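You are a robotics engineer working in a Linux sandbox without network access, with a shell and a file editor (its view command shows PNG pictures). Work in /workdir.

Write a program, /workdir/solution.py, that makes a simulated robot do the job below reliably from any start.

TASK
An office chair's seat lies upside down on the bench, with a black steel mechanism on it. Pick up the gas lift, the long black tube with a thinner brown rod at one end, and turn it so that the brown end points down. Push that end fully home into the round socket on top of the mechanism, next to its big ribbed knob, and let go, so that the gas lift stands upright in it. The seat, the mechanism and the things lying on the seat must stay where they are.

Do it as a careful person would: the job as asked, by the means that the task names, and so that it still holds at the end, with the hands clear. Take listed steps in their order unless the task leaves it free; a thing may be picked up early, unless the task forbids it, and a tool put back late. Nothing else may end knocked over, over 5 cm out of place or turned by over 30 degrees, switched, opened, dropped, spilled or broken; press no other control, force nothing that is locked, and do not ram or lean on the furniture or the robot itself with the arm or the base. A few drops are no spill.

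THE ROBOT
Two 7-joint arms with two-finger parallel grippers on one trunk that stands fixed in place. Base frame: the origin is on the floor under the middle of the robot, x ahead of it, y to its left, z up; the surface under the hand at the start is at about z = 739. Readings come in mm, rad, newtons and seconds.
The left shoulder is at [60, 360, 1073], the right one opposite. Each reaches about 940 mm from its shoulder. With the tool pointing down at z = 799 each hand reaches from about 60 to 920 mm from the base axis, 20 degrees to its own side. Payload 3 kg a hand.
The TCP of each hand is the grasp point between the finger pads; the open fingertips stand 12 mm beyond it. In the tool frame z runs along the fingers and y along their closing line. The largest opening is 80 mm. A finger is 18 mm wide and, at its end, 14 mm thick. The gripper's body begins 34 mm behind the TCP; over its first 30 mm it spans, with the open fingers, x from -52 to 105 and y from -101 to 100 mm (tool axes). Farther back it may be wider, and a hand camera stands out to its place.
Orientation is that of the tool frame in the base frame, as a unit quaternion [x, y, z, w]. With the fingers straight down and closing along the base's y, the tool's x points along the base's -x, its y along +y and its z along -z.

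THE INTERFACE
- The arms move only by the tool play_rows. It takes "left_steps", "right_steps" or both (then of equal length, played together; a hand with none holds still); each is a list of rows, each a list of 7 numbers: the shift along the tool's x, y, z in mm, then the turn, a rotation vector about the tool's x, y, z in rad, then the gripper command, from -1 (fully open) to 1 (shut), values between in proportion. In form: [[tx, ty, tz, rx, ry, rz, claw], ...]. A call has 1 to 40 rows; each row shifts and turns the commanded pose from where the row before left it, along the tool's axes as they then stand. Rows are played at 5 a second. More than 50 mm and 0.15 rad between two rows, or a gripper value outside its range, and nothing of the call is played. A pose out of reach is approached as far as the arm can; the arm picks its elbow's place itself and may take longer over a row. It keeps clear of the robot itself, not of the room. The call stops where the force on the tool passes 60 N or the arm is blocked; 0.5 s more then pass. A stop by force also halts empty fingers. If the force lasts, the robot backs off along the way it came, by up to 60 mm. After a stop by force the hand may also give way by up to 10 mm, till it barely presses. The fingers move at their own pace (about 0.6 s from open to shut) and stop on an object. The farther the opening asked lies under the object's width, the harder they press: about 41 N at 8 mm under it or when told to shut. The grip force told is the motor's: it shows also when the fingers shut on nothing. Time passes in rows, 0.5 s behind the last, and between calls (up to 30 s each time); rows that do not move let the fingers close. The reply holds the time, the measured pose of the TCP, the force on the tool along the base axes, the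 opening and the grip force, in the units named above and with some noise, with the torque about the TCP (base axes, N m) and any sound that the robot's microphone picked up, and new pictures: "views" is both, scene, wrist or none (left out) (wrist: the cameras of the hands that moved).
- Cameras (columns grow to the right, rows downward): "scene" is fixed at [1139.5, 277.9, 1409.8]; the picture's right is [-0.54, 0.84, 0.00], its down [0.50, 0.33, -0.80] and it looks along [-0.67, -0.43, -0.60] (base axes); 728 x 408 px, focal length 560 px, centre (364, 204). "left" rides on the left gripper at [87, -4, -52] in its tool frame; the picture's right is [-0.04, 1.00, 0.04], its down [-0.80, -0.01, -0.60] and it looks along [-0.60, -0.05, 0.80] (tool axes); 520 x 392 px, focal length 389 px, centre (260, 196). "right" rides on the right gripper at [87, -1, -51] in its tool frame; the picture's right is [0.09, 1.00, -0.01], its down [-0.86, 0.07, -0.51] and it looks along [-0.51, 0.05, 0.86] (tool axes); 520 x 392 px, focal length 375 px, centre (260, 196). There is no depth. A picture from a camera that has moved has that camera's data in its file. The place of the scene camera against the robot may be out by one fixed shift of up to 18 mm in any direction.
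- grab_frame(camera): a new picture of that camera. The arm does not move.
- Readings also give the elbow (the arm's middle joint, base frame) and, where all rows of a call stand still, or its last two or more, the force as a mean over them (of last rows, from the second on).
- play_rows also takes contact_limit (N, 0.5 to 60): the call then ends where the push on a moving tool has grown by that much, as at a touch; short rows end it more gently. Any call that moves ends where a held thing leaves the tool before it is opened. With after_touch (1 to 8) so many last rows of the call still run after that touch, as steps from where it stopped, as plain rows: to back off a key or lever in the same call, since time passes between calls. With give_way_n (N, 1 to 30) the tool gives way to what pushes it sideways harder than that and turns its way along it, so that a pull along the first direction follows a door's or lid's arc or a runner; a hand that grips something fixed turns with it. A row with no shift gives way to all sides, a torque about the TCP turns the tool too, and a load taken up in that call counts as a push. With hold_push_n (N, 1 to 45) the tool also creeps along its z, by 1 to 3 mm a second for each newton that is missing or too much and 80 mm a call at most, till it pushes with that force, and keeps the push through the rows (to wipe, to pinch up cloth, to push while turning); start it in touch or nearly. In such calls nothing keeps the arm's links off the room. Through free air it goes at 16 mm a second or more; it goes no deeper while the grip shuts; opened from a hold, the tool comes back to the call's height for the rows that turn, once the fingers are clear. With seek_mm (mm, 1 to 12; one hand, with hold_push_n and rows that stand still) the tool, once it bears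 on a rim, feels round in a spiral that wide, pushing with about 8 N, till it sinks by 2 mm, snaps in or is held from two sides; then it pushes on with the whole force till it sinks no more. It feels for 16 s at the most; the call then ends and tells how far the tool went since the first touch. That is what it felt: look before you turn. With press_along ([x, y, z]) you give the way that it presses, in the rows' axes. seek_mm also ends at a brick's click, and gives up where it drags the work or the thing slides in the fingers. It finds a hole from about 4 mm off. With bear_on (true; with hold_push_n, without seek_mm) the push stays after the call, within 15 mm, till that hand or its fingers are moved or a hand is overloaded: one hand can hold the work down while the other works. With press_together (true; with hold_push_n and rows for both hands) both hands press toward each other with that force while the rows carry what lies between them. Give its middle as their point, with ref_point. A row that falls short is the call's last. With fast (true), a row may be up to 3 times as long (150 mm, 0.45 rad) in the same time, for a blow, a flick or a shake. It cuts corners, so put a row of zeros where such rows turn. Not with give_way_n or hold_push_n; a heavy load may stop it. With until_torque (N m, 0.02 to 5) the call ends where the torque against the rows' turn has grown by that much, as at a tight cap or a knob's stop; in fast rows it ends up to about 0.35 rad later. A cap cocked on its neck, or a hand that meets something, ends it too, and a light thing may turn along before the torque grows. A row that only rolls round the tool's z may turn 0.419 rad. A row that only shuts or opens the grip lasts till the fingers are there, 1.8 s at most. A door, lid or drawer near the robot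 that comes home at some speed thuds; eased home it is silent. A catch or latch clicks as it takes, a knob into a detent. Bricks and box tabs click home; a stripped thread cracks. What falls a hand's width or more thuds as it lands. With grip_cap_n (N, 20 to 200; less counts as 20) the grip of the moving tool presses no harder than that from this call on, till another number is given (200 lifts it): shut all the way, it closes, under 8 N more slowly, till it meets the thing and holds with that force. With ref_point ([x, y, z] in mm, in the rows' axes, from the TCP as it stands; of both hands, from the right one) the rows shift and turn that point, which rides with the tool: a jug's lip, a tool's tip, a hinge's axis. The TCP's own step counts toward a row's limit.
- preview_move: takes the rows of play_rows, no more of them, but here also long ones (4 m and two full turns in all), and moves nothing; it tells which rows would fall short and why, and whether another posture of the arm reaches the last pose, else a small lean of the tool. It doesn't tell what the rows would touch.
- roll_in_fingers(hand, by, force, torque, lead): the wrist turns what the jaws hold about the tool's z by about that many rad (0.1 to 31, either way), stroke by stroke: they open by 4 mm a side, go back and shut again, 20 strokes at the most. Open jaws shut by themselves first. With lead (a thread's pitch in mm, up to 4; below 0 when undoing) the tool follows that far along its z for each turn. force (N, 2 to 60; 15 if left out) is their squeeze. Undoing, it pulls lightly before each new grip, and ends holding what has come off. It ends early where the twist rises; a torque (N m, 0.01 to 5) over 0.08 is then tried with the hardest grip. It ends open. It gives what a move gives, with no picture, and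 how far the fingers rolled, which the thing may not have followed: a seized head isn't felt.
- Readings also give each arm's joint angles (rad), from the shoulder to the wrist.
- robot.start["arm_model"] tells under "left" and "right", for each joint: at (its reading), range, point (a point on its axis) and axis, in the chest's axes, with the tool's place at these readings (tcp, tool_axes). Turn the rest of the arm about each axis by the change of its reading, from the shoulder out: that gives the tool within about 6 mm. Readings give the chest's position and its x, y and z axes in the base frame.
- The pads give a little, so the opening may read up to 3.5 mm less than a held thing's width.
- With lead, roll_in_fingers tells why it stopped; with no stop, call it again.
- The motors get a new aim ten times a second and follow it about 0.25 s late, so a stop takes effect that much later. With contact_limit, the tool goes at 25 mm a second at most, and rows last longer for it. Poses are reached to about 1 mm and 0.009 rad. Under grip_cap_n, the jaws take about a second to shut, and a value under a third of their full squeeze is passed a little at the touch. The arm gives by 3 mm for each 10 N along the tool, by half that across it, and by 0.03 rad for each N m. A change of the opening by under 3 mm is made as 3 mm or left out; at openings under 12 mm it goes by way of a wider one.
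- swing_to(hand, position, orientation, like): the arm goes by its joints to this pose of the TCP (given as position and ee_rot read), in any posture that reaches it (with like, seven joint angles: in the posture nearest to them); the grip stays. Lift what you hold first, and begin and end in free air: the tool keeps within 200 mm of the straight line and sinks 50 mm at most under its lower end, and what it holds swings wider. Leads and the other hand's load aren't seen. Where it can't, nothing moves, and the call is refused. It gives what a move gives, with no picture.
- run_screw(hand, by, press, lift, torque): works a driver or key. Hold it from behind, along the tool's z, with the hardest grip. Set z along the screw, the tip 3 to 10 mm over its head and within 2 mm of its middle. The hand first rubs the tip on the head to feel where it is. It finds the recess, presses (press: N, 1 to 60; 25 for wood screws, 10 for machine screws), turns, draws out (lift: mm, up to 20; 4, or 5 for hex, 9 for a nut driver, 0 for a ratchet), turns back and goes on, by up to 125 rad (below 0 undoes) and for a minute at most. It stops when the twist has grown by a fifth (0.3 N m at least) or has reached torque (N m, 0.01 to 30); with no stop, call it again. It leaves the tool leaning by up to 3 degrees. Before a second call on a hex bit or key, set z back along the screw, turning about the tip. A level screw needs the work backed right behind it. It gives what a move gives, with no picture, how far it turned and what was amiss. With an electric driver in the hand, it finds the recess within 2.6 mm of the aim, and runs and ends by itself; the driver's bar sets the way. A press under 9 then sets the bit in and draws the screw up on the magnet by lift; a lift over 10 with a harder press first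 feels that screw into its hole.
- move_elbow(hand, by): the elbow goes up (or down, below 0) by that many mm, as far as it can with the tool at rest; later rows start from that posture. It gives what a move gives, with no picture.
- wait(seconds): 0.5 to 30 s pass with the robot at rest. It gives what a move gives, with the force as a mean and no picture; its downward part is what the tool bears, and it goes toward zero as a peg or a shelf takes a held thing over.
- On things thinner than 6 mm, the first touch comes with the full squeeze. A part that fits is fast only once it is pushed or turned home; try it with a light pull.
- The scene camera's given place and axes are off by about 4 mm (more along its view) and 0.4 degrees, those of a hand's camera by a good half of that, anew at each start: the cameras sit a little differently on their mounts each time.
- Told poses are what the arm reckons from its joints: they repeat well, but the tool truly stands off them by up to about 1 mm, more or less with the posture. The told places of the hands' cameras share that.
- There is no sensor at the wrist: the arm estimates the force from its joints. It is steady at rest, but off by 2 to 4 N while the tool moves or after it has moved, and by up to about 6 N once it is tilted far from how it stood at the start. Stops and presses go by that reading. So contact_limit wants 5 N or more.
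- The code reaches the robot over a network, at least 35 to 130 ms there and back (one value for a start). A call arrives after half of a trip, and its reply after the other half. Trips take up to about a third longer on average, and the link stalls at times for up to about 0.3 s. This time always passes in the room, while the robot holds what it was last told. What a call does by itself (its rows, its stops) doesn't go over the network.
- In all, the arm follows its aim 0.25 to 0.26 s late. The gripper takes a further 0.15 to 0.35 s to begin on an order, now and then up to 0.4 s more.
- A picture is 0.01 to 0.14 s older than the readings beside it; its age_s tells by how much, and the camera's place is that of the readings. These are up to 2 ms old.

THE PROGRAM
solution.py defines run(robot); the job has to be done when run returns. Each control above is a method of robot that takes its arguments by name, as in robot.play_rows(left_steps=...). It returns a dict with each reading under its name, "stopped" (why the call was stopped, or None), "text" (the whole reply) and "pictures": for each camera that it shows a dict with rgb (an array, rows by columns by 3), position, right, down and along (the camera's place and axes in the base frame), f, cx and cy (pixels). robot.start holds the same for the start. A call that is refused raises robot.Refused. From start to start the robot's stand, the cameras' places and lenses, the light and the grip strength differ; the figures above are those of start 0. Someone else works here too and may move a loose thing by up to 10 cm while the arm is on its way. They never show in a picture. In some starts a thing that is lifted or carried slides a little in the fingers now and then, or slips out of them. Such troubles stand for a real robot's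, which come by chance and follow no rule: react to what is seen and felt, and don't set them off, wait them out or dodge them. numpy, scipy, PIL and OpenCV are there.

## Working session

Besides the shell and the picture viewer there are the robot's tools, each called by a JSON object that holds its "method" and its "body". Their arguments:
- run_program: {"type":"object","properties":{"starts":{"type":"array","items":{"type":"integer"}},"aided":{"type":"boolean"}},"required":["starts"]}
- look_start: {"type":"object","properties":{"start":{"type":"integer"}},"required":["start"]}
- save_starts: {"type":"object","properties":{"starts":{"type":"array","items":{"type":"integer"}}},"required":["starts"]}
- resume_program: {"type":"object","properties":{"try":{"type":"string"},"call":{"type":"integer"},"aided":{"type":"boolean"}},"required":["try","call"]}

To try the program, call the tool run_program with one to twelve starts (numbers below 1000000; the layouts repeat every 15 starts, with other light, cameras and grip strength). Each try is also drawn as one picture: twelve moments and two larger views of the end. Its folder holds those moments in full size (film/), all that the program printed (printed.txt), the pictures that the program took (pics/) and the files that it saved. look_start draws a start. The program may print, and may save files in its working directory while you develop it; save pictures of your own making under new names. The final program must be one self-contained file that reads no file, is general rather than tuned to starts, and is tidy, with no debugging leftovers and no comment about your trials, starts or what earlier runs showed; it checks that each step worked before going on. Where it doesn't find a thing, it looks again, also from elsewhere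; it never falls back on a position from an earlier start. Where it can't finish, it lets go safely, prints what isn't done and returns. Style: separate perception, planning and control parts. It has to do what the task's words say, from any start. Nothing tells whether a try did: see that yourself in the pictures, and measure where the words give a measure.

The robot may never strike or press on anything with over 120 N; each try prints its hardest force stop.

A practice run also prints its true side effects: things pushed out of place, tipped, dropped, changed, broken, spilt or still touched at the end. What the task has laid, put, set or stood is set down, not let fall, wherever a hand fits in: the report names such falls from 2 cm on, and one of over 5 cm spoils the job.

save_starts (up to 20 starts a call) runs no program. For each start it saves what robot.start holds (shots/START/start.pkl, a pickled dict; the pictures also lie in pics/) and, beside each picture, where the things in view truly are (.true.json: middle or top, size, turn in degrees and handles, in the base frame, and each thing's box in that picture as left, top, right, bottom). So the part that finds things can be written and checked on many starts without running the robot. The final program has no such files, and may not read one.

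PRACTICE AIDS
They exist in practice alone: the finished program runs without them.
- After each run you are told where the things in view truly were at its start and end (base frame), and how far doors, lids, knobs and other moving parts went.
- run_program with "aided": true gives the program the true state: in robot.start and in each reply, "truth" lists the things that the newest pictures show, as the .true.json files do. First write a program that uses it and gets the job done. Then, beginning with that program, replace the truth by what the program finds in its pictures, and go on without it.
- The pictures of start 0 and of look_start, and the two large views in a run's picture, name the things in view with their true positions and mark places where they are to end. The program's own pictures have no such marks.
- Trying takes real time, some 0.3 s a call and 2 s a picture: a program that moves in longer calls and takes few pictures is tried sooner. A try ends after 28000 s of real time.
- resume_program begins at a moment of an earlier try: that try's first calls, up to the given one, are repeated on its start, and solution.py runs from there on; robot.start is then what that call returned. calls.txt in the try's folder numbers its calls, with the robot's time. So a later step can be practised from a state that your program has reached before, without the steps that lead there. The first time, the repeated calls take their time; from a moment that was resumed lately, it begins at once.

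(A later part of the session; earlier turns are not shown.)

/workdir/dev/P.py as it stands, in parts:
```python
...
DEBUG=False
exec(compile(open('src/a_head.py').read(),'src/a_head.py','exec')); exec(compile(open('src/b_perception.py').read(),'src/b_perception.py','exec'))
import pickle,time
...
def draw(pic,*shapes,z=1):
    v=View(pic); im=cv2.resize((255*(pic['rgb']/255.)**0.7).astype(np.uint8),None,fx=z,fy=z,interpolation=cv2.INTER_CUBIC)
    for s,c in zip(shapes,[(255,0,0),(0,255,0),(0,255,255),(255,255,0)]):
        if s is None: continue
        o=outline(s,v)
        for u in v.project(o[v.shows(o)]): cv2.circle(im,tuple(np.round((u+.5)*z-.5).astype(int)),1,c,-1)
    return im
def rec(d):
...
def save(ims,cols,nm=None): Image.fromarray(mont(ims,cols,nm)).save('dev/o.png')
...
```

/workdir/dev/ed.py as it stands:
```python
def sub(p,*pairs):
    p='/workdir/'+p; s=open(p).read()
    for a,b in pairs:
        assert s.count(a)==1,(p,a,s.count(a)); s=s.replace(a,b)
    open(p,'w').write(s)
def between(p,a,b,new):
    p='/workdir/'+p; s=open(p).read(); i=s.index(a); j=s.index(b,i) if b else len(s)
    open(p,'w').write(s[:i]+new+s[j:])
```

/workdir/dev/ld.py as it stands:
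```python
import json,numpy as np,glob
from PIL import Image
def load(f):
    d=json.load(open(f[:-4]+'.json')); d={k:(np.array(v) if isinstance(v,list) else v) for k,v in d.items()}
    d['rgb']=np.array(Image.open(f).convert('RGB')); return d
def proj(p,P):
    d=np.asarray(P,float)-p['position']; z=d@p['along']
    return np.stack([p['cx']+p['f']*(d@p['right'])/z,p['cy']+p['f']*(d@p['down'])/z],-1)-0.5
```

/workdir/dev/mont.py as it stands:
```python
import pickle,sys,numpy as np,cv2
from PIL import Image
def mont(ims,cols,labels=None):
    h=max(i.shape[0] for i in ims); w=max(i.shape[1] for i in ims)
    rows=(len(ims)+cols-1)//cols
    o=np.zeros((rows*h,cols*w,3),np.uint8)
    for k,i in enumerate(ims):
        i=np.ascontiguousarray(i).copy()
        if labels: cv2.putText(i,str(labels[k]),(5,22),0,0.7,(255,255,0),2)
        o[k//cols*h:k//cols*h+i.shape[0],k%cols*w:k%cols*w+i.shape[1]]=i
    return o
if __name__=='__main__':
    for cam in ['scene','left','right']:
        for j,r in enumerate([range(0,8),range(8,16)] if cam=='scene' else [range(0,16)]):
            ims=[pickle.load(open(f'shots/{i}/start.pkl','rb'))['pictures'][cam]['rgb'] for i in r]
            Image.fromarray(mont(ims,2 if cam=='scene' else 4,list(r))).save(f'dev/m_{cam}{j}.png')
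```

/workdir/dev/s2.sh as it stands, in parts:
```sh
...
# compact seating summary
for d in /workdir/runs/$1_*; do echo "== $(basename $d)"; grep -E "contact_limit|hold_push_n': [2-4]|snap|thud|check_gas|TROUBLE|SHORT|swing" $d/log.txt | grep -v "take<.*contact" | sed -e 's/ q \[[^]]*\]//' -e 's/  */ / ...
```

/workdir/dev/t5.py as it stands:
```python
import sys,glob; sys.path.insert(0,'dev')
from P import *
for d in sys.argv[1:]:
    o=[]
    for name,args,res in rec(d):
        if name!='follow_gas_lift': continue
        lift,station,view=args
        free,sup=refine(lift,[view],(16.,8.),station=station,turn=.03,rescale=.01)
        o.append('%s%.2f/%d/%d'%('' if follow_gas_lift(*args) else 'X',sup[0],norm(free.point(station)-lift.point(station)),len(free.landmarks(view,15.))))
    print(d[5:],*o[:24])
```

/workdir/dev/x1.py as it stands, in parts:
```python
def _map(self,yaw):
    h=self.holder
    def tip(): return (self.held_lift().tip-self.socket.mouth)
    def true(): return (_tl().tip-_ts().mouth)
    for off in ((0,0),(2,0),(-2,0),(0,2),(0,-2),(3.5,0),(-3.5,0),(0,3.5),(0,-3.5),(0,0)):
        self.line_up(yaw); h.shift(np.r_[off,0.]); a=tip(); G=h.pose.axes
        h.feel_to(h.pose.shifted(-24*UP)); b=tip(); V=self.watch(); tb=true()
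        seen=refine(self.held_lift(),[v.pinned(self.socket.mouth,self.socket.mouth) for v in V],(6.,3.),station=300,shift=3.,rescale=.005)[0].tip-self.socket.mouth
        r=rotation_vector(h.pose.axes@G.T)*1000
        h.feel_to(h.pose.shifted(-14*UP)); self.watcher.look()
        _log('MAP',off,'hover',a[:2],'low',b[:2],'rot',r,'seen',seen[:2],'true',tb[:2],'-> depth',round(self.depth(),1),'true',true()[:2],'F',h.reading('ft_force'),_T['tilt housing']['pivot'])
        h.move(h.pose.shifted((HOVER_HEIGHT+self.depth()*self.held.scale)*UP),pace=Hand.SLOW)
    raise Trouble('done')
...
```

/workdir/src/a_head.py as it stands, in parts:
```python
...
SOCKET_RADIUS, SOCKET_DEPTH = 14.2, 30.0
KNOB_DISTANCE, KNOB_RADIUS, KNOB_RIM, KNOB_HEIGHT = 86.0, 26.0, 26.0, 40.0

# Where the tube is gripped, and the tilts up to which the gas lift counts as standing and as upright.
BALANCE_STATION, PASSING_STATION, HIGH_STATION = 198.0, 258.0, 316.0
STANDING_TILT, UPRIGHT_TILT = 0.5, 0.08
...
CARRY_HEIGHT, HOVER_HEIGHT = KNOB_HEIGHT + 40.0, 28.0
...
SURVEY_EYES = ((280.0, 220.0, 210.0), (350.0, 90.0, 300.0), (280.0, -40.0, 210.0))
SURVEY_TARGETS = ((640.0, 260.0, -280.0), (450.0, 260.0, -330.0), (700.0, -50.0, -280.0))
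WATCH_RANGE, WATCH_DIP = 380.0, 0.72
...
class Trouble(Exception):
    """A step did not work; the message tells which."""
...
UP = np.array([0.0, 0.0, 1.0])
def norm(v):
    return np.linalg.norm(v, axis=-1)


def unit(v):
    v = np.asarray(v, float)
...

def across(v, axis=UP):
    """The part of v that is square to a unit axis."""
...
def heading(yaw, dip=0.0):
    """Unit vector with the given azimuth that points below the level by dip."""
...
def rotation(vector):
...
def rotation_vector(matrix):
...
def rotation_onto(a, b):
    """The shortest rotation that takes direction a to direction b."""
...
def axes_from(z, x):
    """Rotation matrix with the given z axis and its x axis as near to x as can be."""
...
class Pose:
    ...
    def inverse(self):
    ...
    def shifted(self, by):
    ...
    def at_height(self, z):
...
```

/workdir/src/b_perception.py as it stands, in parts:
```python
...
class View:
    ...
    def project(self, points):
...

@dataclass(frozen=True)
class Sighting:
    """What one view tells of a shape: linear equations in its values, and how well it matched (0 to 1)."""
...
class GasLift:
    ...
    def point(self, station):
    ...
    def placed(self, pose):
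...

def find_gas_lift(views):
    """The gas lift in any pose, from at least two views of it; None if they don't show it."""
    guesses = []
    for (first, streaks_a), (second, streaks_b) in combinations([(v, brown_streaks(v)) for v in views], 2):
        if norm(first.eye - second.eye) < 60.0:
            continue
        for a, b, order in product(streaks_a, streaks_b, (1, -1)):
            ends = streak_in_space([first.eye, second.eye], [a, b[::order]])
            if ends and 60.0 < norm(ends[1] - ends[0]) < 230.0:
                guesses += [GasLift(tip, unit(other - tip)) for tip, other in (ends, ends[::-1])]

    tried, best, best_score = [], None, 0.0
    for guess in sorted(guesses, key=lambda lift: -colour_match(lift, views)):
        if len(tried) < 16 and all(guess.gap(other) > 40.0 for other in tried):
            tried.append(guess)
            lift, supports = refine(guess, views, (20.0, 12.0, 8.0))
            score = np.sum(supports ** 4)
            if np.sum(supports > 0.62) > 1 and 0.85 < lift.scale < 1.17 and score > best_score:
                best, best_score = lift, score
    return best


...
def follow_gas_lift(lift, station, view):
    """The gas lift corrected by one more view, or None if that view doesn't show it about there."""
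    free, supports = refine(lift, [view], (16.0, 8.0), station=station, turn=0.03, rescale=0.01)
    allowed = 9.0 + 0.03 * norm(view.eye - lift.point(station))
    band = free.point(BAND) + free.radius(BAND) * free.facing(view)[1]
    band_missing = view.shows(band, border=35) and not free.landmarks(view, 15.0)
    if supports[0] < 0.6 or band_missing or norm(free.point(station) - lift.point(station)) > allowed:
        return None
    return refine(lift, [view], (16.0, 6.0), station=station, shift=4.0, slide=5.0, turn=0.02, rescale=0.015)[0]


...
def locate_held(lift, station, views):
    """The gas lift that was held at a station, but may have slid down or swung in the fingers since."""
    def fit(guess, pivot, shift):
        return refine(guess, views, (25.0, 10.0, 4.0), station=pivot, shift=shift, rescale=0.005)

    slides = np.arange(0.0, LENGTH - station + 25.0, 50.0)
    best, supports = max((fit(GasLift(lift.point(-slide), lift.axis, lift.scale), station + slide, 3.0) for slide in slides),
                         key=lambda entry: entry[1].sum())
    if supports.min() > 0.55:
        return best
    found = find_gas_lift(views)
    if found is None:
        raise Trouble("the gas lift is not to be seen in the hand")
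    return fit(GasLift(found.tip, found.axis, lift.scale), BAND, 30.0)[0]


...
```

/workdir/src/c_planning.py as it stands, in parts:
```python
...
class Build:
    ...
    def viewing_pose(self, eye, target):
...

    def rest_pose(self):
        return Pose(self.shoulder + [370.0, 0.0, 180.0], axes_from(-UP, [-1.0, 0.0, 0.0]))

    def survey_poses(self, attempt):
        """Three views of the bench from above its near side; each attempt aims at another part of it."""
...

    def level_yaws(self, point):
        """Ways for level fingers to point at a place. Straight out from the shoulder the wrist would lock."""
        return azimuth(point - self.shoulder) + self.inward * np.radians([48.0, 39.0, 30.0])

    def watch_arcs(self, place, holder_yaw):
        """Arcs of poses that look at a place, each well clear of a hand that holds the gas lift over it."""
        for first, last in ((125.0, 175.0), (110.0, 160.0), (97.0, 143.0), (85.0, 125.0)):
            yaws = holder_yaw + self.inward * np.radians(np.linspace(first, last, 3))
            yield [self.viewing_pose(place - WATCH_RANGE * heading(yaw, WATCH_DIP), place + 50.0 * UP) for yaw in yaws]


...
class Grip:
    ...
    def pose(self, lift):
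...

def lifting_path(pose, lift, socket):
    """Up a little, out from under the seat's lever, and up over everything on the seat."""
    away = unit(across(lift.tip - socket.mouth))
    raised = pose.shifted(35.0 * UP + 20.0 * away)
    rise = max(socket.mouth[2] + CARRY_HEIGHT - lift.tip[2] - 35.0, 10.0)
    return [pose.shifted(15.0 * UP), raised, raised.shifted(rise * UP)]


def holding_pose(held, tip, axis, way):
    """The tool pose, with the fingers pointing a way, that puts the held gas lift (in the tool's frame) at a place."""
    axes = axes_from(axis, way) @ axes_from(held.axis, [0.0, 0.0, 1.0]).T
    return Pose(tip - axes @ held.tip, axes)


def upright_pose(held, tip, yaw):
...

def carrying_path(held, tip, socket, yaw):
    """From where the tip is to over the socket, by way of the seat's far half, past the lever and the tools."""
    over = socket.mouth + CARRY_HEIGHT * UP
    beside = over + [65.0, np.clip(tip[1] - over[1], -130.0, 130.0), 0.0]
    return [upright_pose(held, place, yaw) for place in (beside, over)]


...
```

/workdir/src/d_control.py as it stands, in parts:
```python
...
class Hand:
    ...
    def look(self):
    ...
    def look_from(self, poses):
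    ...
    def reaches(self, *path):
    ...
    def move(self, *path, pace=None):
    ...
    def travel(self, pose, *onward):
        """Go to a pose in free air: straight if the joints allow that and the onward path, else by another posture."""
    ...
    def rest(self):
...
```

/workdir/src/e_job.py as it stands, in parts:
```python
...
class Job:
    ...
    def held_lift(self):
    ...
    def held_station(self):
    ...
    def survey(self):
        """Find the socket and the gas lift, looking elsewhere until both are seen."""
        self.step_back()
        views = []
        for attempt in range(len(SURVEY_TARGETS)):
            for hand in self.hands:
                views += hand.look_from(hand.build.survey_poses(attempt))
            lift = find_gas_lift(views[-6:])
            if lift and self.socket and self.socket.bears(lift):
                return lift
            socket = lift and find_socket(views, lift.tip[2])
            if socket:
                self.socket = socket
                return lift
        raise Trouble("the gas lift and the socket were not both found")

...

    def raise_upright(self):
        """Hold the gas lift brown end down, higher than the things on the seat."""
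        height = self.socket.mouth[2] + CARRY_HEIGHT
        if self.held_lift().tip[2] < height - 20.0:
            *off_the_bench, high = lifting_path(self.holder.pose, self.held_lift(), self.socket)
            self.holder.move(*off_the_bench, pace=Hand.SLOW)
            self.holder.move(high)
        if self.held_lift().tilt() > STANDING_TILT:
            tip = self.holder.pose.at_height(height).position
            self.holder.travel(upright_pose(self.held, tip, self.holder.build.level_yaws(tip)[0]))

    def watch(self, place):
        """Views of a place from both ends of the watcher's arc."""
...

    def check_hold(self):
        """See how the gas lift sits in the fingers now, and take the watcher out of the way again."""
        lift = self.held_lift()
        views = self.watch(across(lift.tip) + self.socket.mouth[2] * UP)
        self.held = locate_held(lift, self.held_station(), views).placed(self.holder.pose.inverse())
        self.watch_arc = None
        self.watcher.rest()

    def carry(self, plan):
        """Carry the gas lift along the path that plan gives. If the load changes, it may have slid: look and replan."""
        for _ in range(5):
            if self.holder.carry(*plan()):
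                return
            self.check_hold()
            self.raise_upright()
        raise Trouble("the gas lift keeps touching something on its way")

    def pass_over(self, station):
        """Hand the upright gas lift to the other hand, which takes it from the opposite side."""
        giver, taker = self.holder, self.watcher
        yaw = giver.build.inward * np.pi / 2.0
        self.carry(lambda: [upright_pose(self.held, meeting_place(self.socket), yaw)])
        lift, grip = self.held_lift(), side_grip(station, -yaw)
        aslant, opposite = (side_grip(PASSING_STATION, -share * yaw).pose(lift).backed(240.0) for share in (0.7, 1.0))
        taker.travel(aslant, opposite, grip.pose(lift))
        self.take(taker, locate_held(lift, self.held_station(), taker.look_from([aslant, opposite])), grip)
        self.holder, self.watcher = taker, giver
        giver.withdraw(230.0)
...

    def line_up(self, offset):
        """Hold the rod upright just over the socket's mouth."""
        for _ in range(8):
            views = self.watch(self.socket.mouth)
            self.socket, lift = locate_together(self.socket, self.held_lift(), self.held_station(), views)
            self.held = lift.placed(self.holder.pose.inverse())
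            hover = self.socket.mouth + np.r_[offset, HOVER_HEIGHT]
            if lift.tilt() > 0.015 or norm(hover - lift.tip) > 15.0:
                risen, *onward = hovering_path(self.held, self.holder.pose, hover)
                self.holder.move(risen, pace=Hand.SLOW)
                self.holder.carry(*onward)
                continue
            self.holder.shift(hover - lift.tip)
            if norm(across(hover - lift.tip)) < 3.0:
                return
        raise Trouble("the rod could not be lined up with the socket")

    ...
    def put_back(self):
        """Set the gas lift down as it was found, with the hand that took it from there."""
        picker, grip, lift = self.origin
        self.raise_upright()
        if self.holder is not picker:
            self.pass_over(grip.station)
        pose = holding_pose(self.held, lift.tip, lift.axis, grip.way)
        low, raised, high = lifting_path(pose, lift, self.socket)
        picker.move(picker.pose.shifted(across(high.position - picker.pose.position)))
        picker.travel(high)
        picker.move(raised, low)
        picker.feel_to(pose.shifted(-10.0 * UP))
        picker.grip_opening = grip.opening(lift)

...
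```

View /workdir/runs/033_start112/film.png

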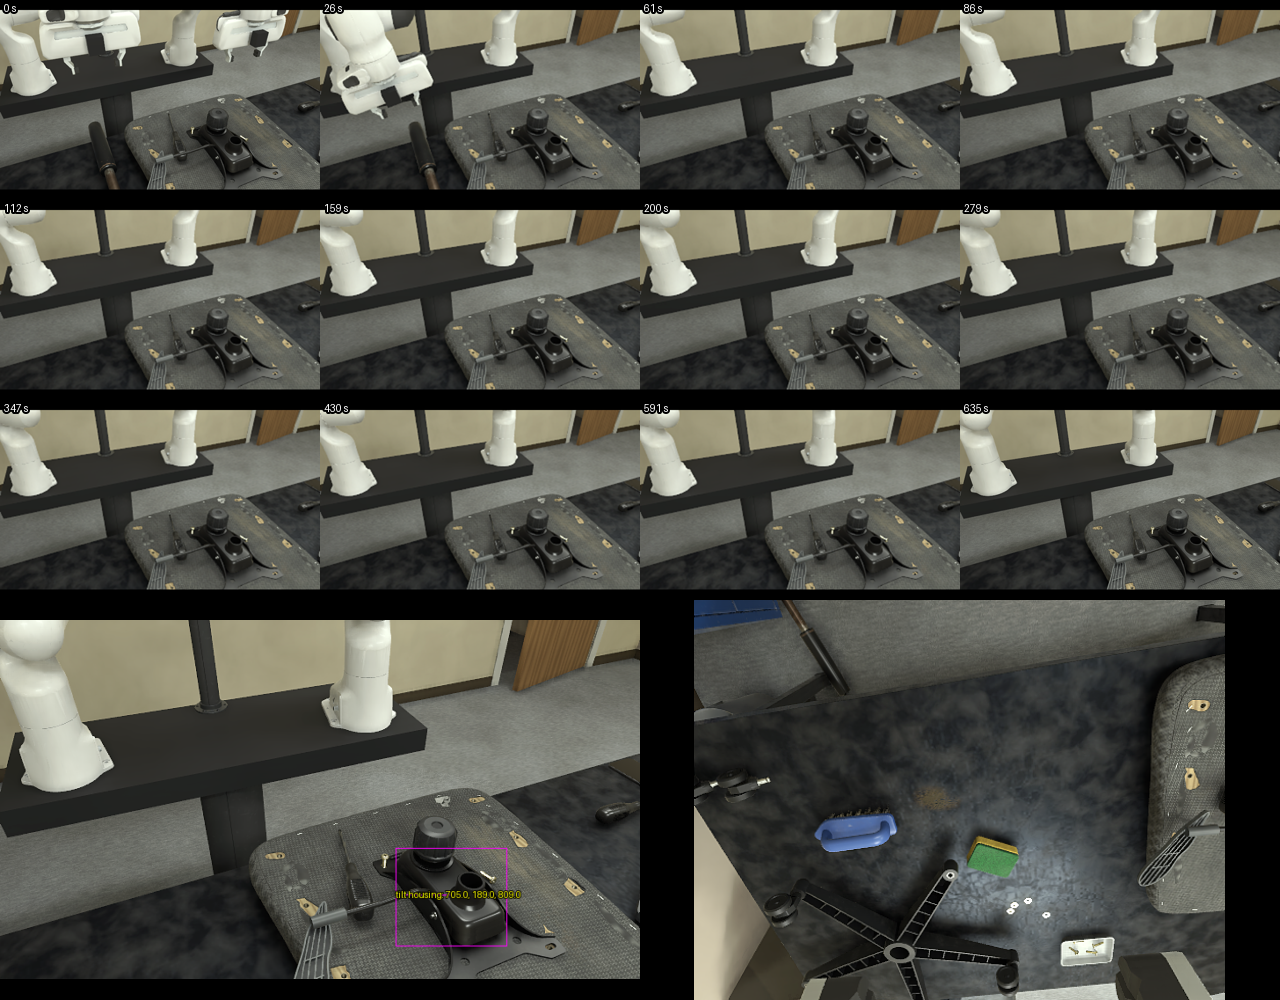

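```bash
cd /workdir && dev/S 033_start101 'find_gas|follow|TROUBLE|swing|thud|snap|contact_limit|hold_push|SHORT' 150 | sed -e 's/stopped in row.*/STOP/' -e 's/_gas_lift//' -e "s/{'contact_limit': 8.0}/C/" | head -70; echo; dev/S 033_start100 'find_gas|locate_held|TROUBLE|swing|thud|snap|contact_limit|SHORT' 170 | sed -e 's/stopped in row/STOP/' -e 's/_gas_lift//' -e "s/{'contact_limit': 8.0}/C/"
```

```text
 >> find lift [826.42 -29.97 673.15] ax [-56.49 -9.61 0.3 ] k 0.939
 >> follow lift [824.3 -28.93 670.95] ax [-56.43 -9.95 0.64] k 0.936
 >> follow lift [822.7 -30.15 667.59] ax [-56.45 -9.76 0.95] k 0.929
 >> follow lift [821.75 -29.15 664.06] ax [-56.43 -9.86 1.22] k 0.923
32 t 33.0 take<pick r C [641.9 -61.5 669.2] F [-2.2 0.3 0.9] w 64.0 
!! TROUBLE the gas lift slipped out of the fingers
 >> find lift [815.11 29.59 672.67] ax [-56.64 -8.66 -0.54] k 0.934
 >> follow lift [817.38 28.1 672. ] ax [-56.66 -8.5 -0.29] k 0.933
 >> follow lift [817.3 27.83 670.24] ax [-56.69 -8.35 0.09] k 0.931
 >> follow lift [816.17 27.74 669.02] ax [-56.67 -8.48 0.14] k 0.931
75 t 78.4 take<pick l C [635.8 -7.7 717.6] F [ 2.1 -1.2 0.5] w 64.0 STOP
!! TROUBLE the fingers met something on their way round the tube
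81 t 89.7 roll_clear<pick l C [631.7 1.7 699.4] F [ 2.8 -1.1 -1.7] w 0.0 STOP
82 t 92.4 roll_clear<pick l {'hold_push_n': 8.0} [637.1 -34.3 698.7] F [-1.4 1.5 9.2] w 0.0 
 >> find lift [820.27 10.9 673.78] ax [-56.71 -8.16 -0.5 ] k 0.941
 >> follow None
!! TROUBLE the gas lift is no longer where it was seen
 >> find lift [821.14 12.84 671.78] ax [-56.65 -8.59 0.17] k 0.947
 >> follow None
!! TROUBLE the gas lift is no longer where it was seen
 >> find lift [820.78 12.85 671.9 ] ax [-56.64 -8.7 -0.05] k 0.945
 >> follow lift [819.54 14.59 669.58] ax [-56.59 -8.97 0.37] k 0.940
 >> follow lift [818.45 15.28 667.29] ax [-56.58 -9.03 0.67] k 0.936
 >> follow lift [817.19 16.24 664.25] ax [-56.55 -9.19 0.86] k 0.932
187 t 196.6 take<pick r C [637.2 -20.7 704.2] F [ 0.5 -0.6 1.5] w 63.2 STOP
!! TROUBLE the fingers met something on their way round the tube
193 t 207.6 roll_clear<pick r C [636.3 -15.2 699. ] F [-0.3 0.2 -0.3] w 0.0 STOP
194 t 210.4 roll_clear<pick r {'hold_push_n': 8.0} [641.7 -50.3 698.5] F [-3.2 -1.3 7. ] w 0.0 
 >> find lift [824.83 -5.68 670.73] ax [-56.61 -8.85 0.87] k 0.956
 >> follow lift [822.61 -2.09 666.45] ax [-56.6 -8.81 1.48] k 0.950
 >> follow lift [821.62 -2.58 664.22] ax [-56.6 -8.75 1.69] k 0.945
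 >> follow None
!! TROUBLE the gas lift is no longer where it was seen
 >> find lift [826.24 -4.56 668.53] ax [-56.61 -8.84 0.94] k 0.956
 >> follow lift [824.36 -0.91 666.66] ax [-56.49 -9.5 1.22] k 0.951
 >> follow lift [823.57 -1.34 665.46] ax [-56.49 -9.5 1.32] k 0.949
 >> follow lift [822.45 -1.41 659.14] ax [-56.5 -9.37 1.82] k 0.938
270 t 288.7 take<pick r C [640.3 -31.7 667.4] F [-1. 0.7 -0.1] w 65.0 
279 t 303.5 carry<carry r C [ 599.7 -1.7 1053.6] F [ -1.4 0.2 -11. ] w 45.8 
 >> follow lift [600.26 6.96 861.9 ] ax [ 0.17 -1.36 57.28] k 0.940
 >> follow lift [600.31 6.17 862.54] ax [ 0.2 -1.37 57.28] k 0.938
 >> follow lift [599.98 5.11 862.67] ax [ 0.14 -1.31 57.28] k 0.936
295 t 319.3 take<pass_over l C [ 600.1 0.6 1104.1] F [ 2.5 -0.3 -0.8] w 80.0 
304 t 335.4 carry<carry l C [ 687.7 50.2 1106.5] F [ 0.8 -1.3 -8.2] w 46.1 STOP
314 t 359.8 carry<carry l C [ 782.7 267.6 1108.9] F [ 0.6 -2.8 -10.6] w 45.8 
323 t 370.7 carry<line_up l C [ 783.4 265. 1051.2] F [ 1.4 -1.6 -9.7] w 45.8 
325 t 371.9 watch<line_up r [ 746.4 89.9 1018.6] F [-1.2 0.4 0.8] w 63.8 SHORT
!! TROUBLE the arm fell short of its goal
328 t 377.5 clear_empty_hands swing r [ 429.8 -360.2 1253.4] F [-1.1 -0.2 -0.1] w 63.8 
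333 t 386.0 carry<carry l C [ 782.9 265.2 1104.9] F [ 2. -4. -11.6] w 45.4 
342 t 396.2 carry<line_up l C [ 784.2 264.4 1052.9] F [ 1. -1.3 -11.4] w 45.4 
349 t 405.1 lower_into_socket l C [784.5 264.8 996.3] F [ 0.5 -2.5 -6.2] w 45.4 STOP
353 t 413.0 push_home l {'hold_push_n': 25.0} [785.4 263.6 997.7] F [-1.5 -0.3 26.1] w 45.8 snap 
354 t 415.6 push_home l {'hold_push_n': 8.0} [785.3 263.6 997.7] F [ 2. -1.8 8. ] w 45.8 

 >> find lift [ 877.56 -182.25 658.54] ax [-56.87 6.97 0.6 ] k 0.955
32 t 34.1 take<pick r C [ 690.7 -159.6 657.9] F [-2.4 -2. -1. ] w 65.1 
37 t 44.0 raise_upright r [ 689.4 -181.6 1003.7] F [-0.1 -1.2 -1.7] w 0.0 thud STOP 18 (right hand): the held thing left the tool; the commanded pose is now the
!! TROUBLE the gas lift slipped out of the fingers
 >> find lift [ 770.78 -148.02 712.83] ax [-25.44 51.14 4.59] k 0.934
77 t 90.3 take<pick r C [687.6 17.2 728.2] F [-4.2 -0.8 1.1] w 63.5 
86 t 103.8 carry<carry r C [ 599.9 -1.4 1037.4] F [-1.1 0. -9.7] w 45.3 
 >> locate_held lift [603.54 2.58 855.08] ax [-0.57 -1.18 57.29] k 0.926
102 t 120.5 take<pass_over l C [ 601.2 -3.1 1094.8] F [-1.1 4.9 -1.6] w 80.0 
109 t 138.8 pass_over<bring_to_socket swing r [ 430.8 -360.2 1253.1] F [-1.7 0.5 -0.2] w 63.5 
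112 t 151.7 carry<carry l C [ 875.6 116.5 1094.6] F [-1. 3.2 -5.9] w 45.6 
 >> locate_held lift [874.25 112.24 854.97] ax [ 0.57 0.49 57.3 ] k 0.931
121 t 162.8 carry<line_up l C [ 874. 115.9 1041.8] F [ 0. 4.8 -5.7] w 45.6 
 >> locate_held lift [875.16 112.98 801.83] ax [-0.09 0.03 57.3 ] k 0.930
128 t 173.1 lower_into_socket l C [874.3 116.4 983.4] F [-0.3 3.5 -4.8] w 45.6 
132 t 181.9 push_home l {'hold_push_n': 25.0} [875.2 116.1 985.3] F [-2. 6.2 24.9] w 45.6 snap 
```

```bash
cd /workdir && grep -H -B0 -E "left the tool" runs/02[1-9]_*/log.txt runs/030_*/log.txt runs/03[23]_*/log.txt | sed -e 's/ q \[[^]]*\]//' -e 's/  */ /g' -e 's/runs.//' -e 's/.log.txt//' -e 's/ F \[[^]]*\]//' -e 's/(.* hand).*//' -e 's/play_ //' | cut -c1-130; python - <<'EOF'
import json,glob,collections
c={True:collections.Counter(),False:collections.Counter()}; n=collections.Counter(); H={}
for d in glob.glob('/workdir/shots/*'):
    T={}
    for f in glob.glob(d+'/**/*.true.json',recursive=True):
        j=json.load(open(f)); j=j if isinstance(j,list) else j.get('things',j)
        for t in j: T[t['name']]=t
    if 'gas lift' not in T or 'gas lift outer tube' not in T: continue
    st=T['gas lift outer tube']['centre'][2]-T['gas lift']['centre'][2]>50; n[st]+=1
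    for k,t in T.items(): c[st][k]+=1; H[k]=t['size']
for st in c: print(st,n[st],[(k,v,int(H[k][2])) for k,v in c[st].items() if v<n[st]*.8])
EOF
```

```text
021_start6:37 t 41.5 bring_to_socket r [ 735.1 -158.4 1312.6] w 0.0 thud stopped in row 5 
--
027_start10:34 t 35.0 raise_upright r [ 692.2 -177.3 695.9] w 34.9 stopped in row 6 
--
027_start10:76 t 78.8 raise_upright r [ 691. -184.9 696.9] w 35.5 stopped in row 6 
--
027_start10:121 t 125.9 raise_upright r [ 692.7 -202.3 946.7] w 0.0 thud stopped in row 11 
--
027_start10:163 t 170.1 raise_upright r [ 663.2 -300.8 694.1] w 0.0 stopped in row 6 
--
027_start13:34 t 36.5 raise_upright r [ 631.8 -264.7 729.3] w 36.9 stopped in row 6 
--
027_start14:35 t 39.5 raise_upright r [ 761.1 -296.7 1324.5] w 21.4 thud stopped in row 9 
--
030_start13:81 t 141.2 raise_upright r [ 631.5 -234.8 896.7] w 24.9 thud stopped in row 7 
--
032_start103:35 t 34.5 raise_upright r [ 576.6 -285.3 868.1] w 0.0 stopped in row 4 
--
032_start103:77 t 76.2 raise_upright r [ 581.2 -291.8 789.4] w 0.0 stopped in row 6 
--
032_start107:67 t 66.7 raise_upright r [ 632.5 -174.1 718.4] w 14.2 stopped in row 6 
--
033_start100:37 t 44.0 raise_upright r [ 689.4 -181.6 1003.7] w 0.0 thud stopped in row 18 
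--
033_start101:35 t 37.8 raise_upright r [645.1 -80.9 802.5] w 0.0 stopped in row 5 
--
033_start111:37 t 39.4 raise_upright r [ 609. -205.4 900.1] w 16.7 thud stopped in row 4 
--
033_start112:37 t 42.8 raise_upright r [ 590.6 -164.6 1073.4] w 24.1 thud stopped in row 16 Traceback (most recent call last):
  File "<stdin>", line 10, in <module>
KeyError: 'size'
```

```bash
cd /workdir && python - <<'EOF'
import json,glob,collections,numpy as np
c={True:collections.Counter(),False:collections.Counter()}; n=collections.Counter(); H={}; near=[]; D=[]
for d in sorted(glob.glob('/workdir/shots/*')):
    T={}
    for f in glob.glob(d+'/**/*.true.json',recursive=True):
        j=json.load(open(f)); j=j if isinstance(j,list) else j.get('things',j)
        for t in j: T[t['name']]=t
    if 'gas lift' not in T or 'gas lift outer tube' not in T: continue
    g=np.array(T['gas lift']['centre']);o=np.array(T['gas lift outer tube']['centre']);k=T['gas lift']['size'][2]/180
    st=o[2]-g[2]>50; n[st]+=1
    tip=g-(o-g)/np.linalg.norm(o-g)*90*k
    for kk,t in T.items(): c[st][kk]+=1; H[kk]=t.get('size',[0,0,0])
    if 'tilt housing' in T: D.append((st,int(np.linalg.norm((tip-T['tilt housing']['pivot'])[:2])/k)))
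    if not st:
        near+=[(d[15:],kk,(np.array(t['centre'])-tip).round().tolist()) for kk,t in T.items() if 'centre' in t and t['centre'][1]<tip[1]-60 and 'gas' not in kk]
        L=T.get('seat height lever'); P=T.get('tilt housing'); K=k
for st in c: print(st,n[st],[(k,v,int(H[k][2])) for k,v in c[st].items() if v<n[st]*.8])
print(near[:30]); print(sorted(d for s,d in D if not s),sorted(d for s,d in D if s)); print(L,P,K)
EOF
dev/S 032_start105 'find_gas|raise_up|bring_to' 150 | head -8
```

```text
True 42 [('oil can', 18, 199), ('sponge', 17, 0), ('lid', 6, 14), ('water bottle', 7, 229), ('mug', 5, 101), ('kitchen roll', 11, 245)]
False 35 [('chair seat', 27, 92), ('sponge', 11, 0), ('scrubbing brush', 2, 85), ('flat washer', 1, 1)]
[('1011', 'sponge', [-39.0, -175.0, -8.0]), ('12', 'sponge', [79.0, -279.0, -9.0]), ('2', 'sponge', [8.0, -221.0, -9.0]), ('2', 'scrubbing brush', [-64.0, -346.0, 19.0]), ('21', 'sponge', [-39.0, -175.0, -8.0]), ('31', 'sponge', [3.0, -323.0, -8.0]), ('4', 'sponge', [3.0, -177.0, -8.0]), ('46', 'sponge', [3.0, -324.0, -8.0]), ('47', 'sponge', [8.0, -220.0, -9.0]), ('47', 'scrubbing brush', [-64.0, -346.0, 19.0]), ('47', 'flat washer', [167.0, -111.0, -23.0]), ('500016', 'sponge', [-39.0, -175.0, -8.0]), ('51', 'sponge', [-39.0, -175.0, -8.0]), ('59', 'sponge', [-40.0, -259.0, -9.0])]
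[313, 313, 313, 313, 316, 321, 321, 321, 321, 322, 322, 322, 325, 325, 325, 330, 331, 331, 331, 331, 334, 335, 335, 335, 335, 335, 335, 335, 337, 337, 337, 341, 341, 341, 341] [323, 324, 324, 324, 324, 330, 330, 330, 330, 330, 330, 332, 332, 332, 332, 332, 334, 335, 335, 335, 335, 335, 336, 336, 336, 336, 336, 338, 338, 338, 338, 338, 338, 338, 339, 339, 339, 342, 343, 343, 347, 347]
{'name': 'seat height lever', 'centre': [771.0, -124.0, 818.0], 'handles': [[803.0, -164.0, 816.0]], 'moves': 'turns', 'axis': [1.0, -0.06, 0.0], 'pivot': [749.0, 56.0, 804.0], 'now': -0.0, 'shut_open': [0.0, 9.0], 'box': [0, 158, 128, 179]} {'name': 'tilt housing', 'centre': [743.0, 86.0, 803.0], 'moves': 'turns', 'axis': [0.06, 1.0, 0.0], 'pivot': [785.0, 84.0, 799.0], 'now': -0.0, 'shut_open': [0.0, 10.0], 'box': [117, 45, 229, 227]} 1.0
 >> find_gas_lift lift [ 771.36 -284.05 748.74] ax [ 0.49 -0.09 57.3 ] k 1.031
34 t 36.6 raise_upright r [ 781.8 -315. 1109.3] F [ 4. -3.7 1.9] w 51.2 
35 t 39.1 raise_upright r [ 781.9 -314.7 1320.7] F [ 3.3 -2.5 -10.9] w 51.2 
38 t 49.6 bring_to_socket r {'contact_limit': 8.0} [ 839.2 -86.3 1323.1] F [ 2.4 -2.1 -0.2] w 50.9 thud stopped in row 25 (right hand): the force on t
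39 t 51.4 bring_to_socket r [ 839.4 -86.8 1362.3] F [ 3.5 -1.2 -2.7] w 0.0 
 >> find_gas_lift lift [823.56 -61.65 826.93] ax [ 0.48 -0.03 57.3 ] k 1.041
81 t 99.9 raise_upright r [ 842.4 -85.5 1188. ] F [ 3. -2.1 -10.8] w 52.5 
82 t 101.7 raise_upright r [ 840.4 -85.4 1322.2] F [ 3.8 -2.5 -10.4] w 52.5 
```

```bash
cd /workdir && python - <<'EOF'
import sys; sys.path.insert(0,'dev')
from P import *
ims=[]
for d in ['032_start100','032_start101','032_start102','032_start103','032_start106','033_start111']:
    R=rec('runs/'+d); v=R[0][1][0][0]; L=R[0][2]; S=R[1][2]
    im=draw(v.pic,L)
    t=np.linspace(-2.3,-.6,40)
    for r,c in((300,(0,255,0)),(360,(255,255,0))):
        for u in v.project(S.mouth+L.scale*np.c_[r*np.cos(t),r*np.sin(t),0*t-28]): cv2.circle(im,tuple(u.round().astype(int)),1,c,-1)
    ims.append(im)
save(ims,3)
EOF
```

```text
(no output)
```

View /workdir/dev/o.png

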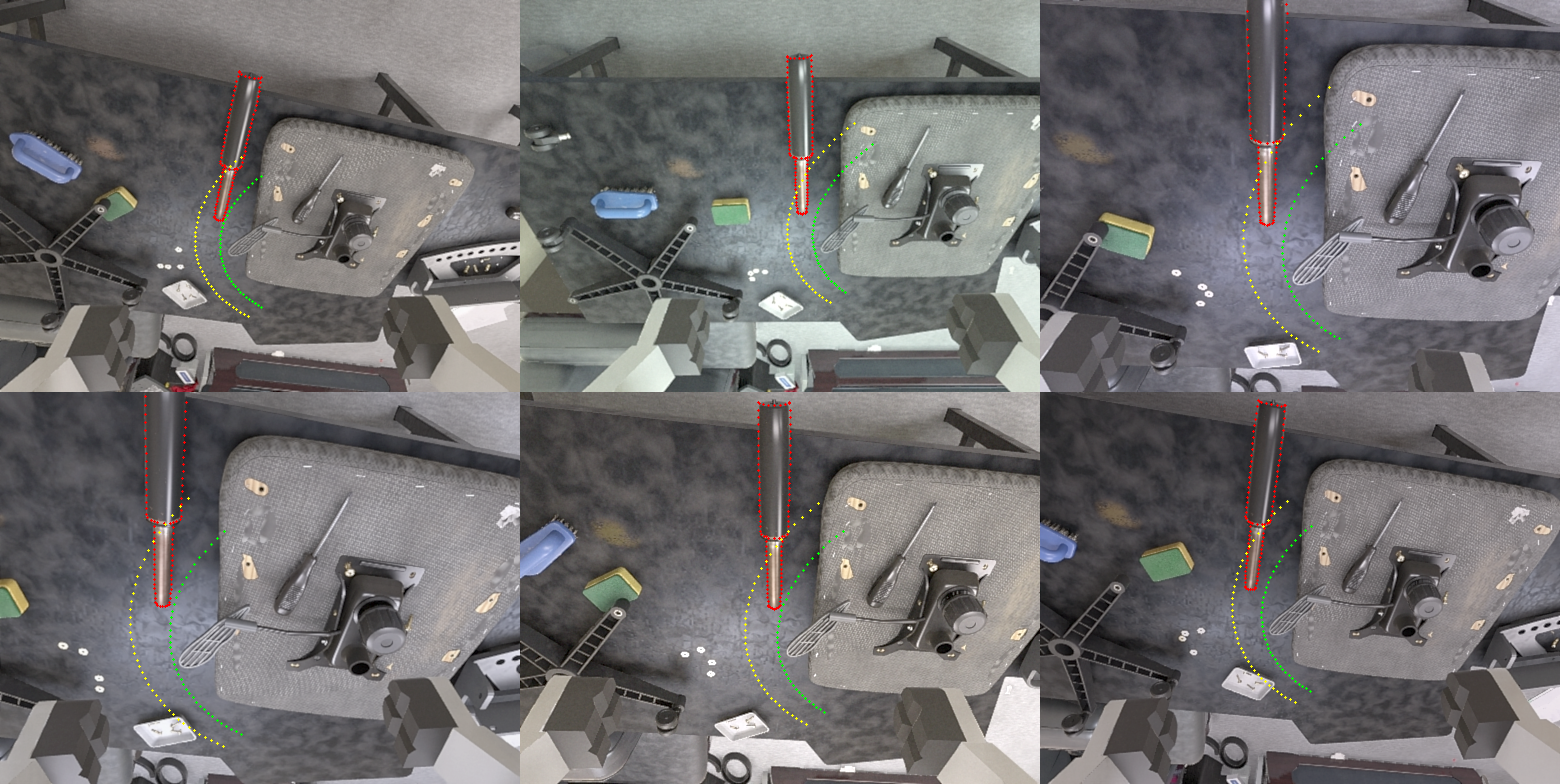

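```bash
cd /workdir && grep -c "def lookouts" src/c_planning.py; python - <<'EOF'
import sys; sys.path.insert(0,'dev')
from ed import *
sub('src/a_head.py',('''KNOB_DISTANCE, KNOB_RADIUS, KNOB_RIM, KNOB_HEIGHT = 86.0, 26.0, 26.0, 40.0
''','''KNOB_DISTANCE, KNOB_RADIUS, KNOB_RIM, KNOB_HEIGHT = 86.0, 26.0, 26.0, 40.0
LEVER_REACH, SEAT_DEPTH = 290.0, 85.0
'''))
between('src/c_planning.py','    def rest_pose(self):','    def level_yaws(','''    def from_shoulder(self, offset):
        return self.shoulder + np.array([1.0, self.inward, 1.0]) * offset

    def rest_pose(self):
        return Pose(self.from_shoulder([370.0, 0.0, 180.0]), axes_from(-UP, [-1.0, 0.0, 0.0]))

    def lookouts(self, target):
        """Three poses above the near side of the bench that look at a target."""
        return [self.viewing_pose(self.from_shoulder(eye), target) for eye in SURVEY_EYES]

''')
between('src/c_planning.py','    def watch_arcs(','@dataclass(frozen=True)\nclass Grip','''    def watch_arcs(self, socket, holder_yaw):
        """Arcs of poses that look at the socket, each well clear of a hand that holds the gas lift over it."""
        for first, last in ((125.0, 175.0), (110.0, 160.0), (97.0, 143.0), (85.0, 125.0)):
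            yaws = holder_yaw + self.inward * np.radians(np.linspace(first, last, 3))
            yield [self.viewing_pose(socket.mouth - WATCH_RANGE * heading(yaw, WATCH_DIP), socket.mouth + 50.0 * UP)
                   for yaw in yaws]


''')
between('src/c_planning.py','def lifting_path(','def holding_pose(','')
sub('src/c_planning.py',('def carrying_path(','''def righting_path(held, pose, socket, yaw):
    """Tip the gas lift up about its tip, drawing that out from under the seat's lever.

    It stays low and over the strip where it lay, so that it can't fall far or off the bench."""
    lift = held.placed(pose)
    outward = across(lift.tip - socket.mouth)
    under_lever = socket.mouth[2] - lift.tip[2] > SEAT_DEPTH * lift.scale
    draw = 10.0 * UP + under_lever * max(LEVER_REACH * lift.scale + 40.0 - norm(outward), 0.0) * unit(outward)
    tilt = rotation_vector(rotation_onto(lift.axis, UP))
    roll = rotation_vector((rotation(tilt) @ pose.axes).T @ upright_pose(held, lift.tip, yaw).axes)
    path = []
    for share in np.linspace(0.0, 1.0, 7)[1:]:
        axes = rotation(share * tilt) @ pose.axes @ rotation(share * roll)
        path.append(Pose(lift.tip + min(2.0 * share, 1.0) * draw - axes @ held.tip, axes))
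    return path


def lifting_path(held, pose, socket, yaw):
    """Off the bench, upright if need be, and straight up until the tip is over everything on the seat."""
    path = [pose.shifted(15.0 * UP)]
    if held.placed(pose).tilt() > STANDING_TILT:
        path += righting_path(held, path[0], socket, yaw)
    rise = socket.mouth[2] + CARRY_HEIGHT - held.placed(path[-1]).tip[2]
    return path + [path[-1].shifted(rise * UP)]


def carrying_path('''))
sub('src/b_perception.py',('''    if supports.min() > 0.55:
        return best''','''    if np.sum(supports > 0.55) > 1:
        return best'''))
sub('src/e_job.py',('''        for attempt in range(len(SURVEY_TARGETS)):
            for hand in self.hands:
                views += hand.look_from(hand.build.survey_poses(attempt))
''','''        for target in SURVEY_TARGETS:
            for hand in self.hands:
                views += hand.look_from(hand.build.lookouts(hand.build.from_shoulder(target)))
'''),
('''            views = self.watch(self.socket.mouth)
''',''),('self.held_station(), views)\n            self.held = lift','self.held_station(), self.watch())\n            self.held = lift'),
('self.watch(self.socket.mouth)','self.watch()'))
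between('src/e_job.py','    def raise_upright(self):','    def carry(self, plan):','''    def check_hold(self):
        """Let the free hand see how the gas lift sits in the fingers now."""
        lift = self.held_lift()
        views = self.watcher.look_from(self.watcher.build.lookouts(lift.tip))
        self.watcher.rest()
        self.held = locate_held(lift, self.held_station(), views).placed(self.holder.pose.inverse())

    def raise_upright(self):
        """Hold the gas lift brown end down, higher than the things on the seat."""
        hand, height = self.holder, self.socket.mouth[2] + CARRY_HEIGHT
        for _ in range(5):
            lift = self.held_lift()
            if lift.tilt() < STANDING_TILT and lift.tip[2] > height - 25.0:
                return
            yaws = hand.build.level_yaws(lift.tip)
            paths = (lifting_path(self.held, hand.pose, self.socket, yaw) for yaw in yaws)
            path = next((path for path in paths if hand.reaches(*path)), None)
            if path:
                hand.move(path[0], pace=Hand.SLOW)
                hand.move(*path[1:])
            else:
                hand.move(hand.pose.shifted(max(height - lift.tip[2], 0.0) * UP))
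                hand.travel(upright_pose(self.held, hand.pose.at_height(height).position, yaws[0]))
            self.check_hold()
        raise Trouble("the gas lift keeps sliding down in the fingers")

''')
sub('src/e_job.py',('''    def line_up(self, offset):''','''    def watch(self):
        """Views of the socket from both ends of the watcher's arc."""
        if self.watch_arc is None:
            arcs = self.watcher.build.watch_arcs(self.socket, self.holder.yaw)
            self.watch_arc = next((arc for arc in arcs if self.watcher.reaches(*arc, *arc[-2::-1])), None)
            if self.watch_arc is None:
                raise Trouble("the free hand can't get a view of the socket")
            self.watcher.move(self.watch_arc[0])
        first = self.watcher.look()
        self.watcher.move(*self.watch_arc[1:])
        self.watch_arc.reverse()
        return [first, self.watcher.look()]

    def line_up(self, offset):'''),
('''        low, raised, high = lifting_path(pose, lift, self.socket)
        picker.move(picker.pose.shifted(across(high.position - picker.pose.position)))
        picker.travel(high)
        picker.move(raised, low)
''','''        *lower, high = lifting_path(self.held, pose, self.socket, picker.build.level_yaws(lift.tip)[0])
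        picker.move(high, *lower[::-1])
'''))
EOF
./mk.sh dev/wrap.py; grep -E "^3(1[5-9]|2[0-6]) " runs/033_start101/log.txt | sed 's/  */ /g' | cut -c1-200; grep -E "^ *325" runs/033_start101/calls.txt | cut -c1-400; python dev/t5.py runs/033_start101
```

```text
0
1236 solution.py
315 preview watch<line_up right hand would fall short: row 7, 8, 9 (row 7: the arm is stretched; short by 27.0 mm and 0.14 rad; no clear posture reaches the last pose from here)
316 preview watch<line_up right hand would fall short: row 8, 9 (row 8: the arm is stretched; short by 19.0 mm and 0.105 rad; no clear posture reaches the last pose from here)
318 t 363.7 watch<line_up play_ r [ 633.1 153.9 1020.2] F [-1.2 1.9 0.3] w 63.8 q [ 0.51 0.59 0.28 1.48 -0.16 0.77 0.02] 
319 look right #68
320 t 366.4 watch<line_up play_ r [ 758.8 82.8 1018.9] F [-1. 0.4 0.2] w 63.8 q [ 0.36 1.18 0.53 0.45 -0.2 1.4 -1.03] 
321 look right #69
322 t 367.7 line_up<lower_into_socket play_ l [ 782.7 268. 1109.1] F [ 2.2 -2. -11.6] w 45.8 q [-0.45 0.43 0.44 1.82 1.81 1.05 0.78] 
323 t 370.7 carry<line_up play_ l {'contact_limit': 8.0} [ 783.4 265. 1051.2] F [ 1.4 -1.6 -9.7] w 45.8 q [-0.44 0.52 0.43 1.82 1.82 1.05 0.7 ] 
324 look right #70
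325 t 371.9 watch<line_up play_ r [ 746.4 89.9 1018.6] F [-1.2 0.4 0.8] w 63.8 q [ 0.48 1.33 0.42 0.12 -0.13 1.52 -0.96] SHORT
326 t 373.4 clear_empty_hands wait r [ 746.5 89.8 1018.7] F [-1.2 0.3 0.7] w 63.8 q [ 0.48 1.33 0.42 0.12 -0.13 1.52 -0.96] 
325 371.9 s play_rows
033_start101 0.72/6/2 0.72/12/2 0.77/10/1 0.76/6/2 0.78/4/2 0.69/6/1 X0.77/22/2 X0.75/20/2 0.70/10/2 0.81/8/2 0.69/8/1 0.78/16/2 0.71/9/2 X0.65/26/1 0.68/12/2 0.66/7/2 0.65/12/1 0.72/6/2 0.77/0/2 0.78/4/1
```

```bash
cd /workdir && python - <<'EOF'
import sys; sys.path.insert(0,'dev')
from ed import *
sub('src/b_perception.py',('norm(free.point(station) - lift.point(station)) > allowed','norm(across(free.point(station) - lift.point(station))) > allowed'))
sub('src/c_planning.py',('(97.0, 143.0), (85.0, 125.0)):','(97.0, 143.0), (85.0, 125.0), (75.0, 112.0)):'),
('''    def level_yaws(''','''    def beyond(self, pose):
        """A pose a little farther out. If the arm reaches that too, its elbow won't lock straight."""
        return pose.shifted(20.0 * unit(pose.position - self.shoulder))

    def level_yaws('''))
sub('src/e_job.py',('''            arcs = self.watcher.build.watch_arcs(self.socket, self.holder.yaw)
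            self.watch_arc = next((arc for arc in arcs if self.watcher.reaches(*arc, *arc[-2::-1])), None)
''','''            build = self.watcher.build
            arcs = build.watch_arcs(self.socket, self.holder.yaw)
            self.watch_arc = next((arc for arc in arcs if self.watcher.reaches(*arc, build.beyond(arc[-1]))), None)
'''))
EOF
./mk.sh dev/wrap.py; python dev/t5.py runs/033_start101
```

```text
1241 solution.py
033_start101 0.72/6/2 0.72/12/2 0.77/10/1 0.76/6/2 0.78/4/2 0.69/6/1 0.77/22/2 0.75/20/2 0.70/10/2 0.81/8/2 0.69/8/1 0.78/16/2 0.71/9/2 X0.65/26/1 0.68/12/2 0.66/7/2 0.65/12/1 0.72/6/2 0.77/0/2 0.78/4/1
```

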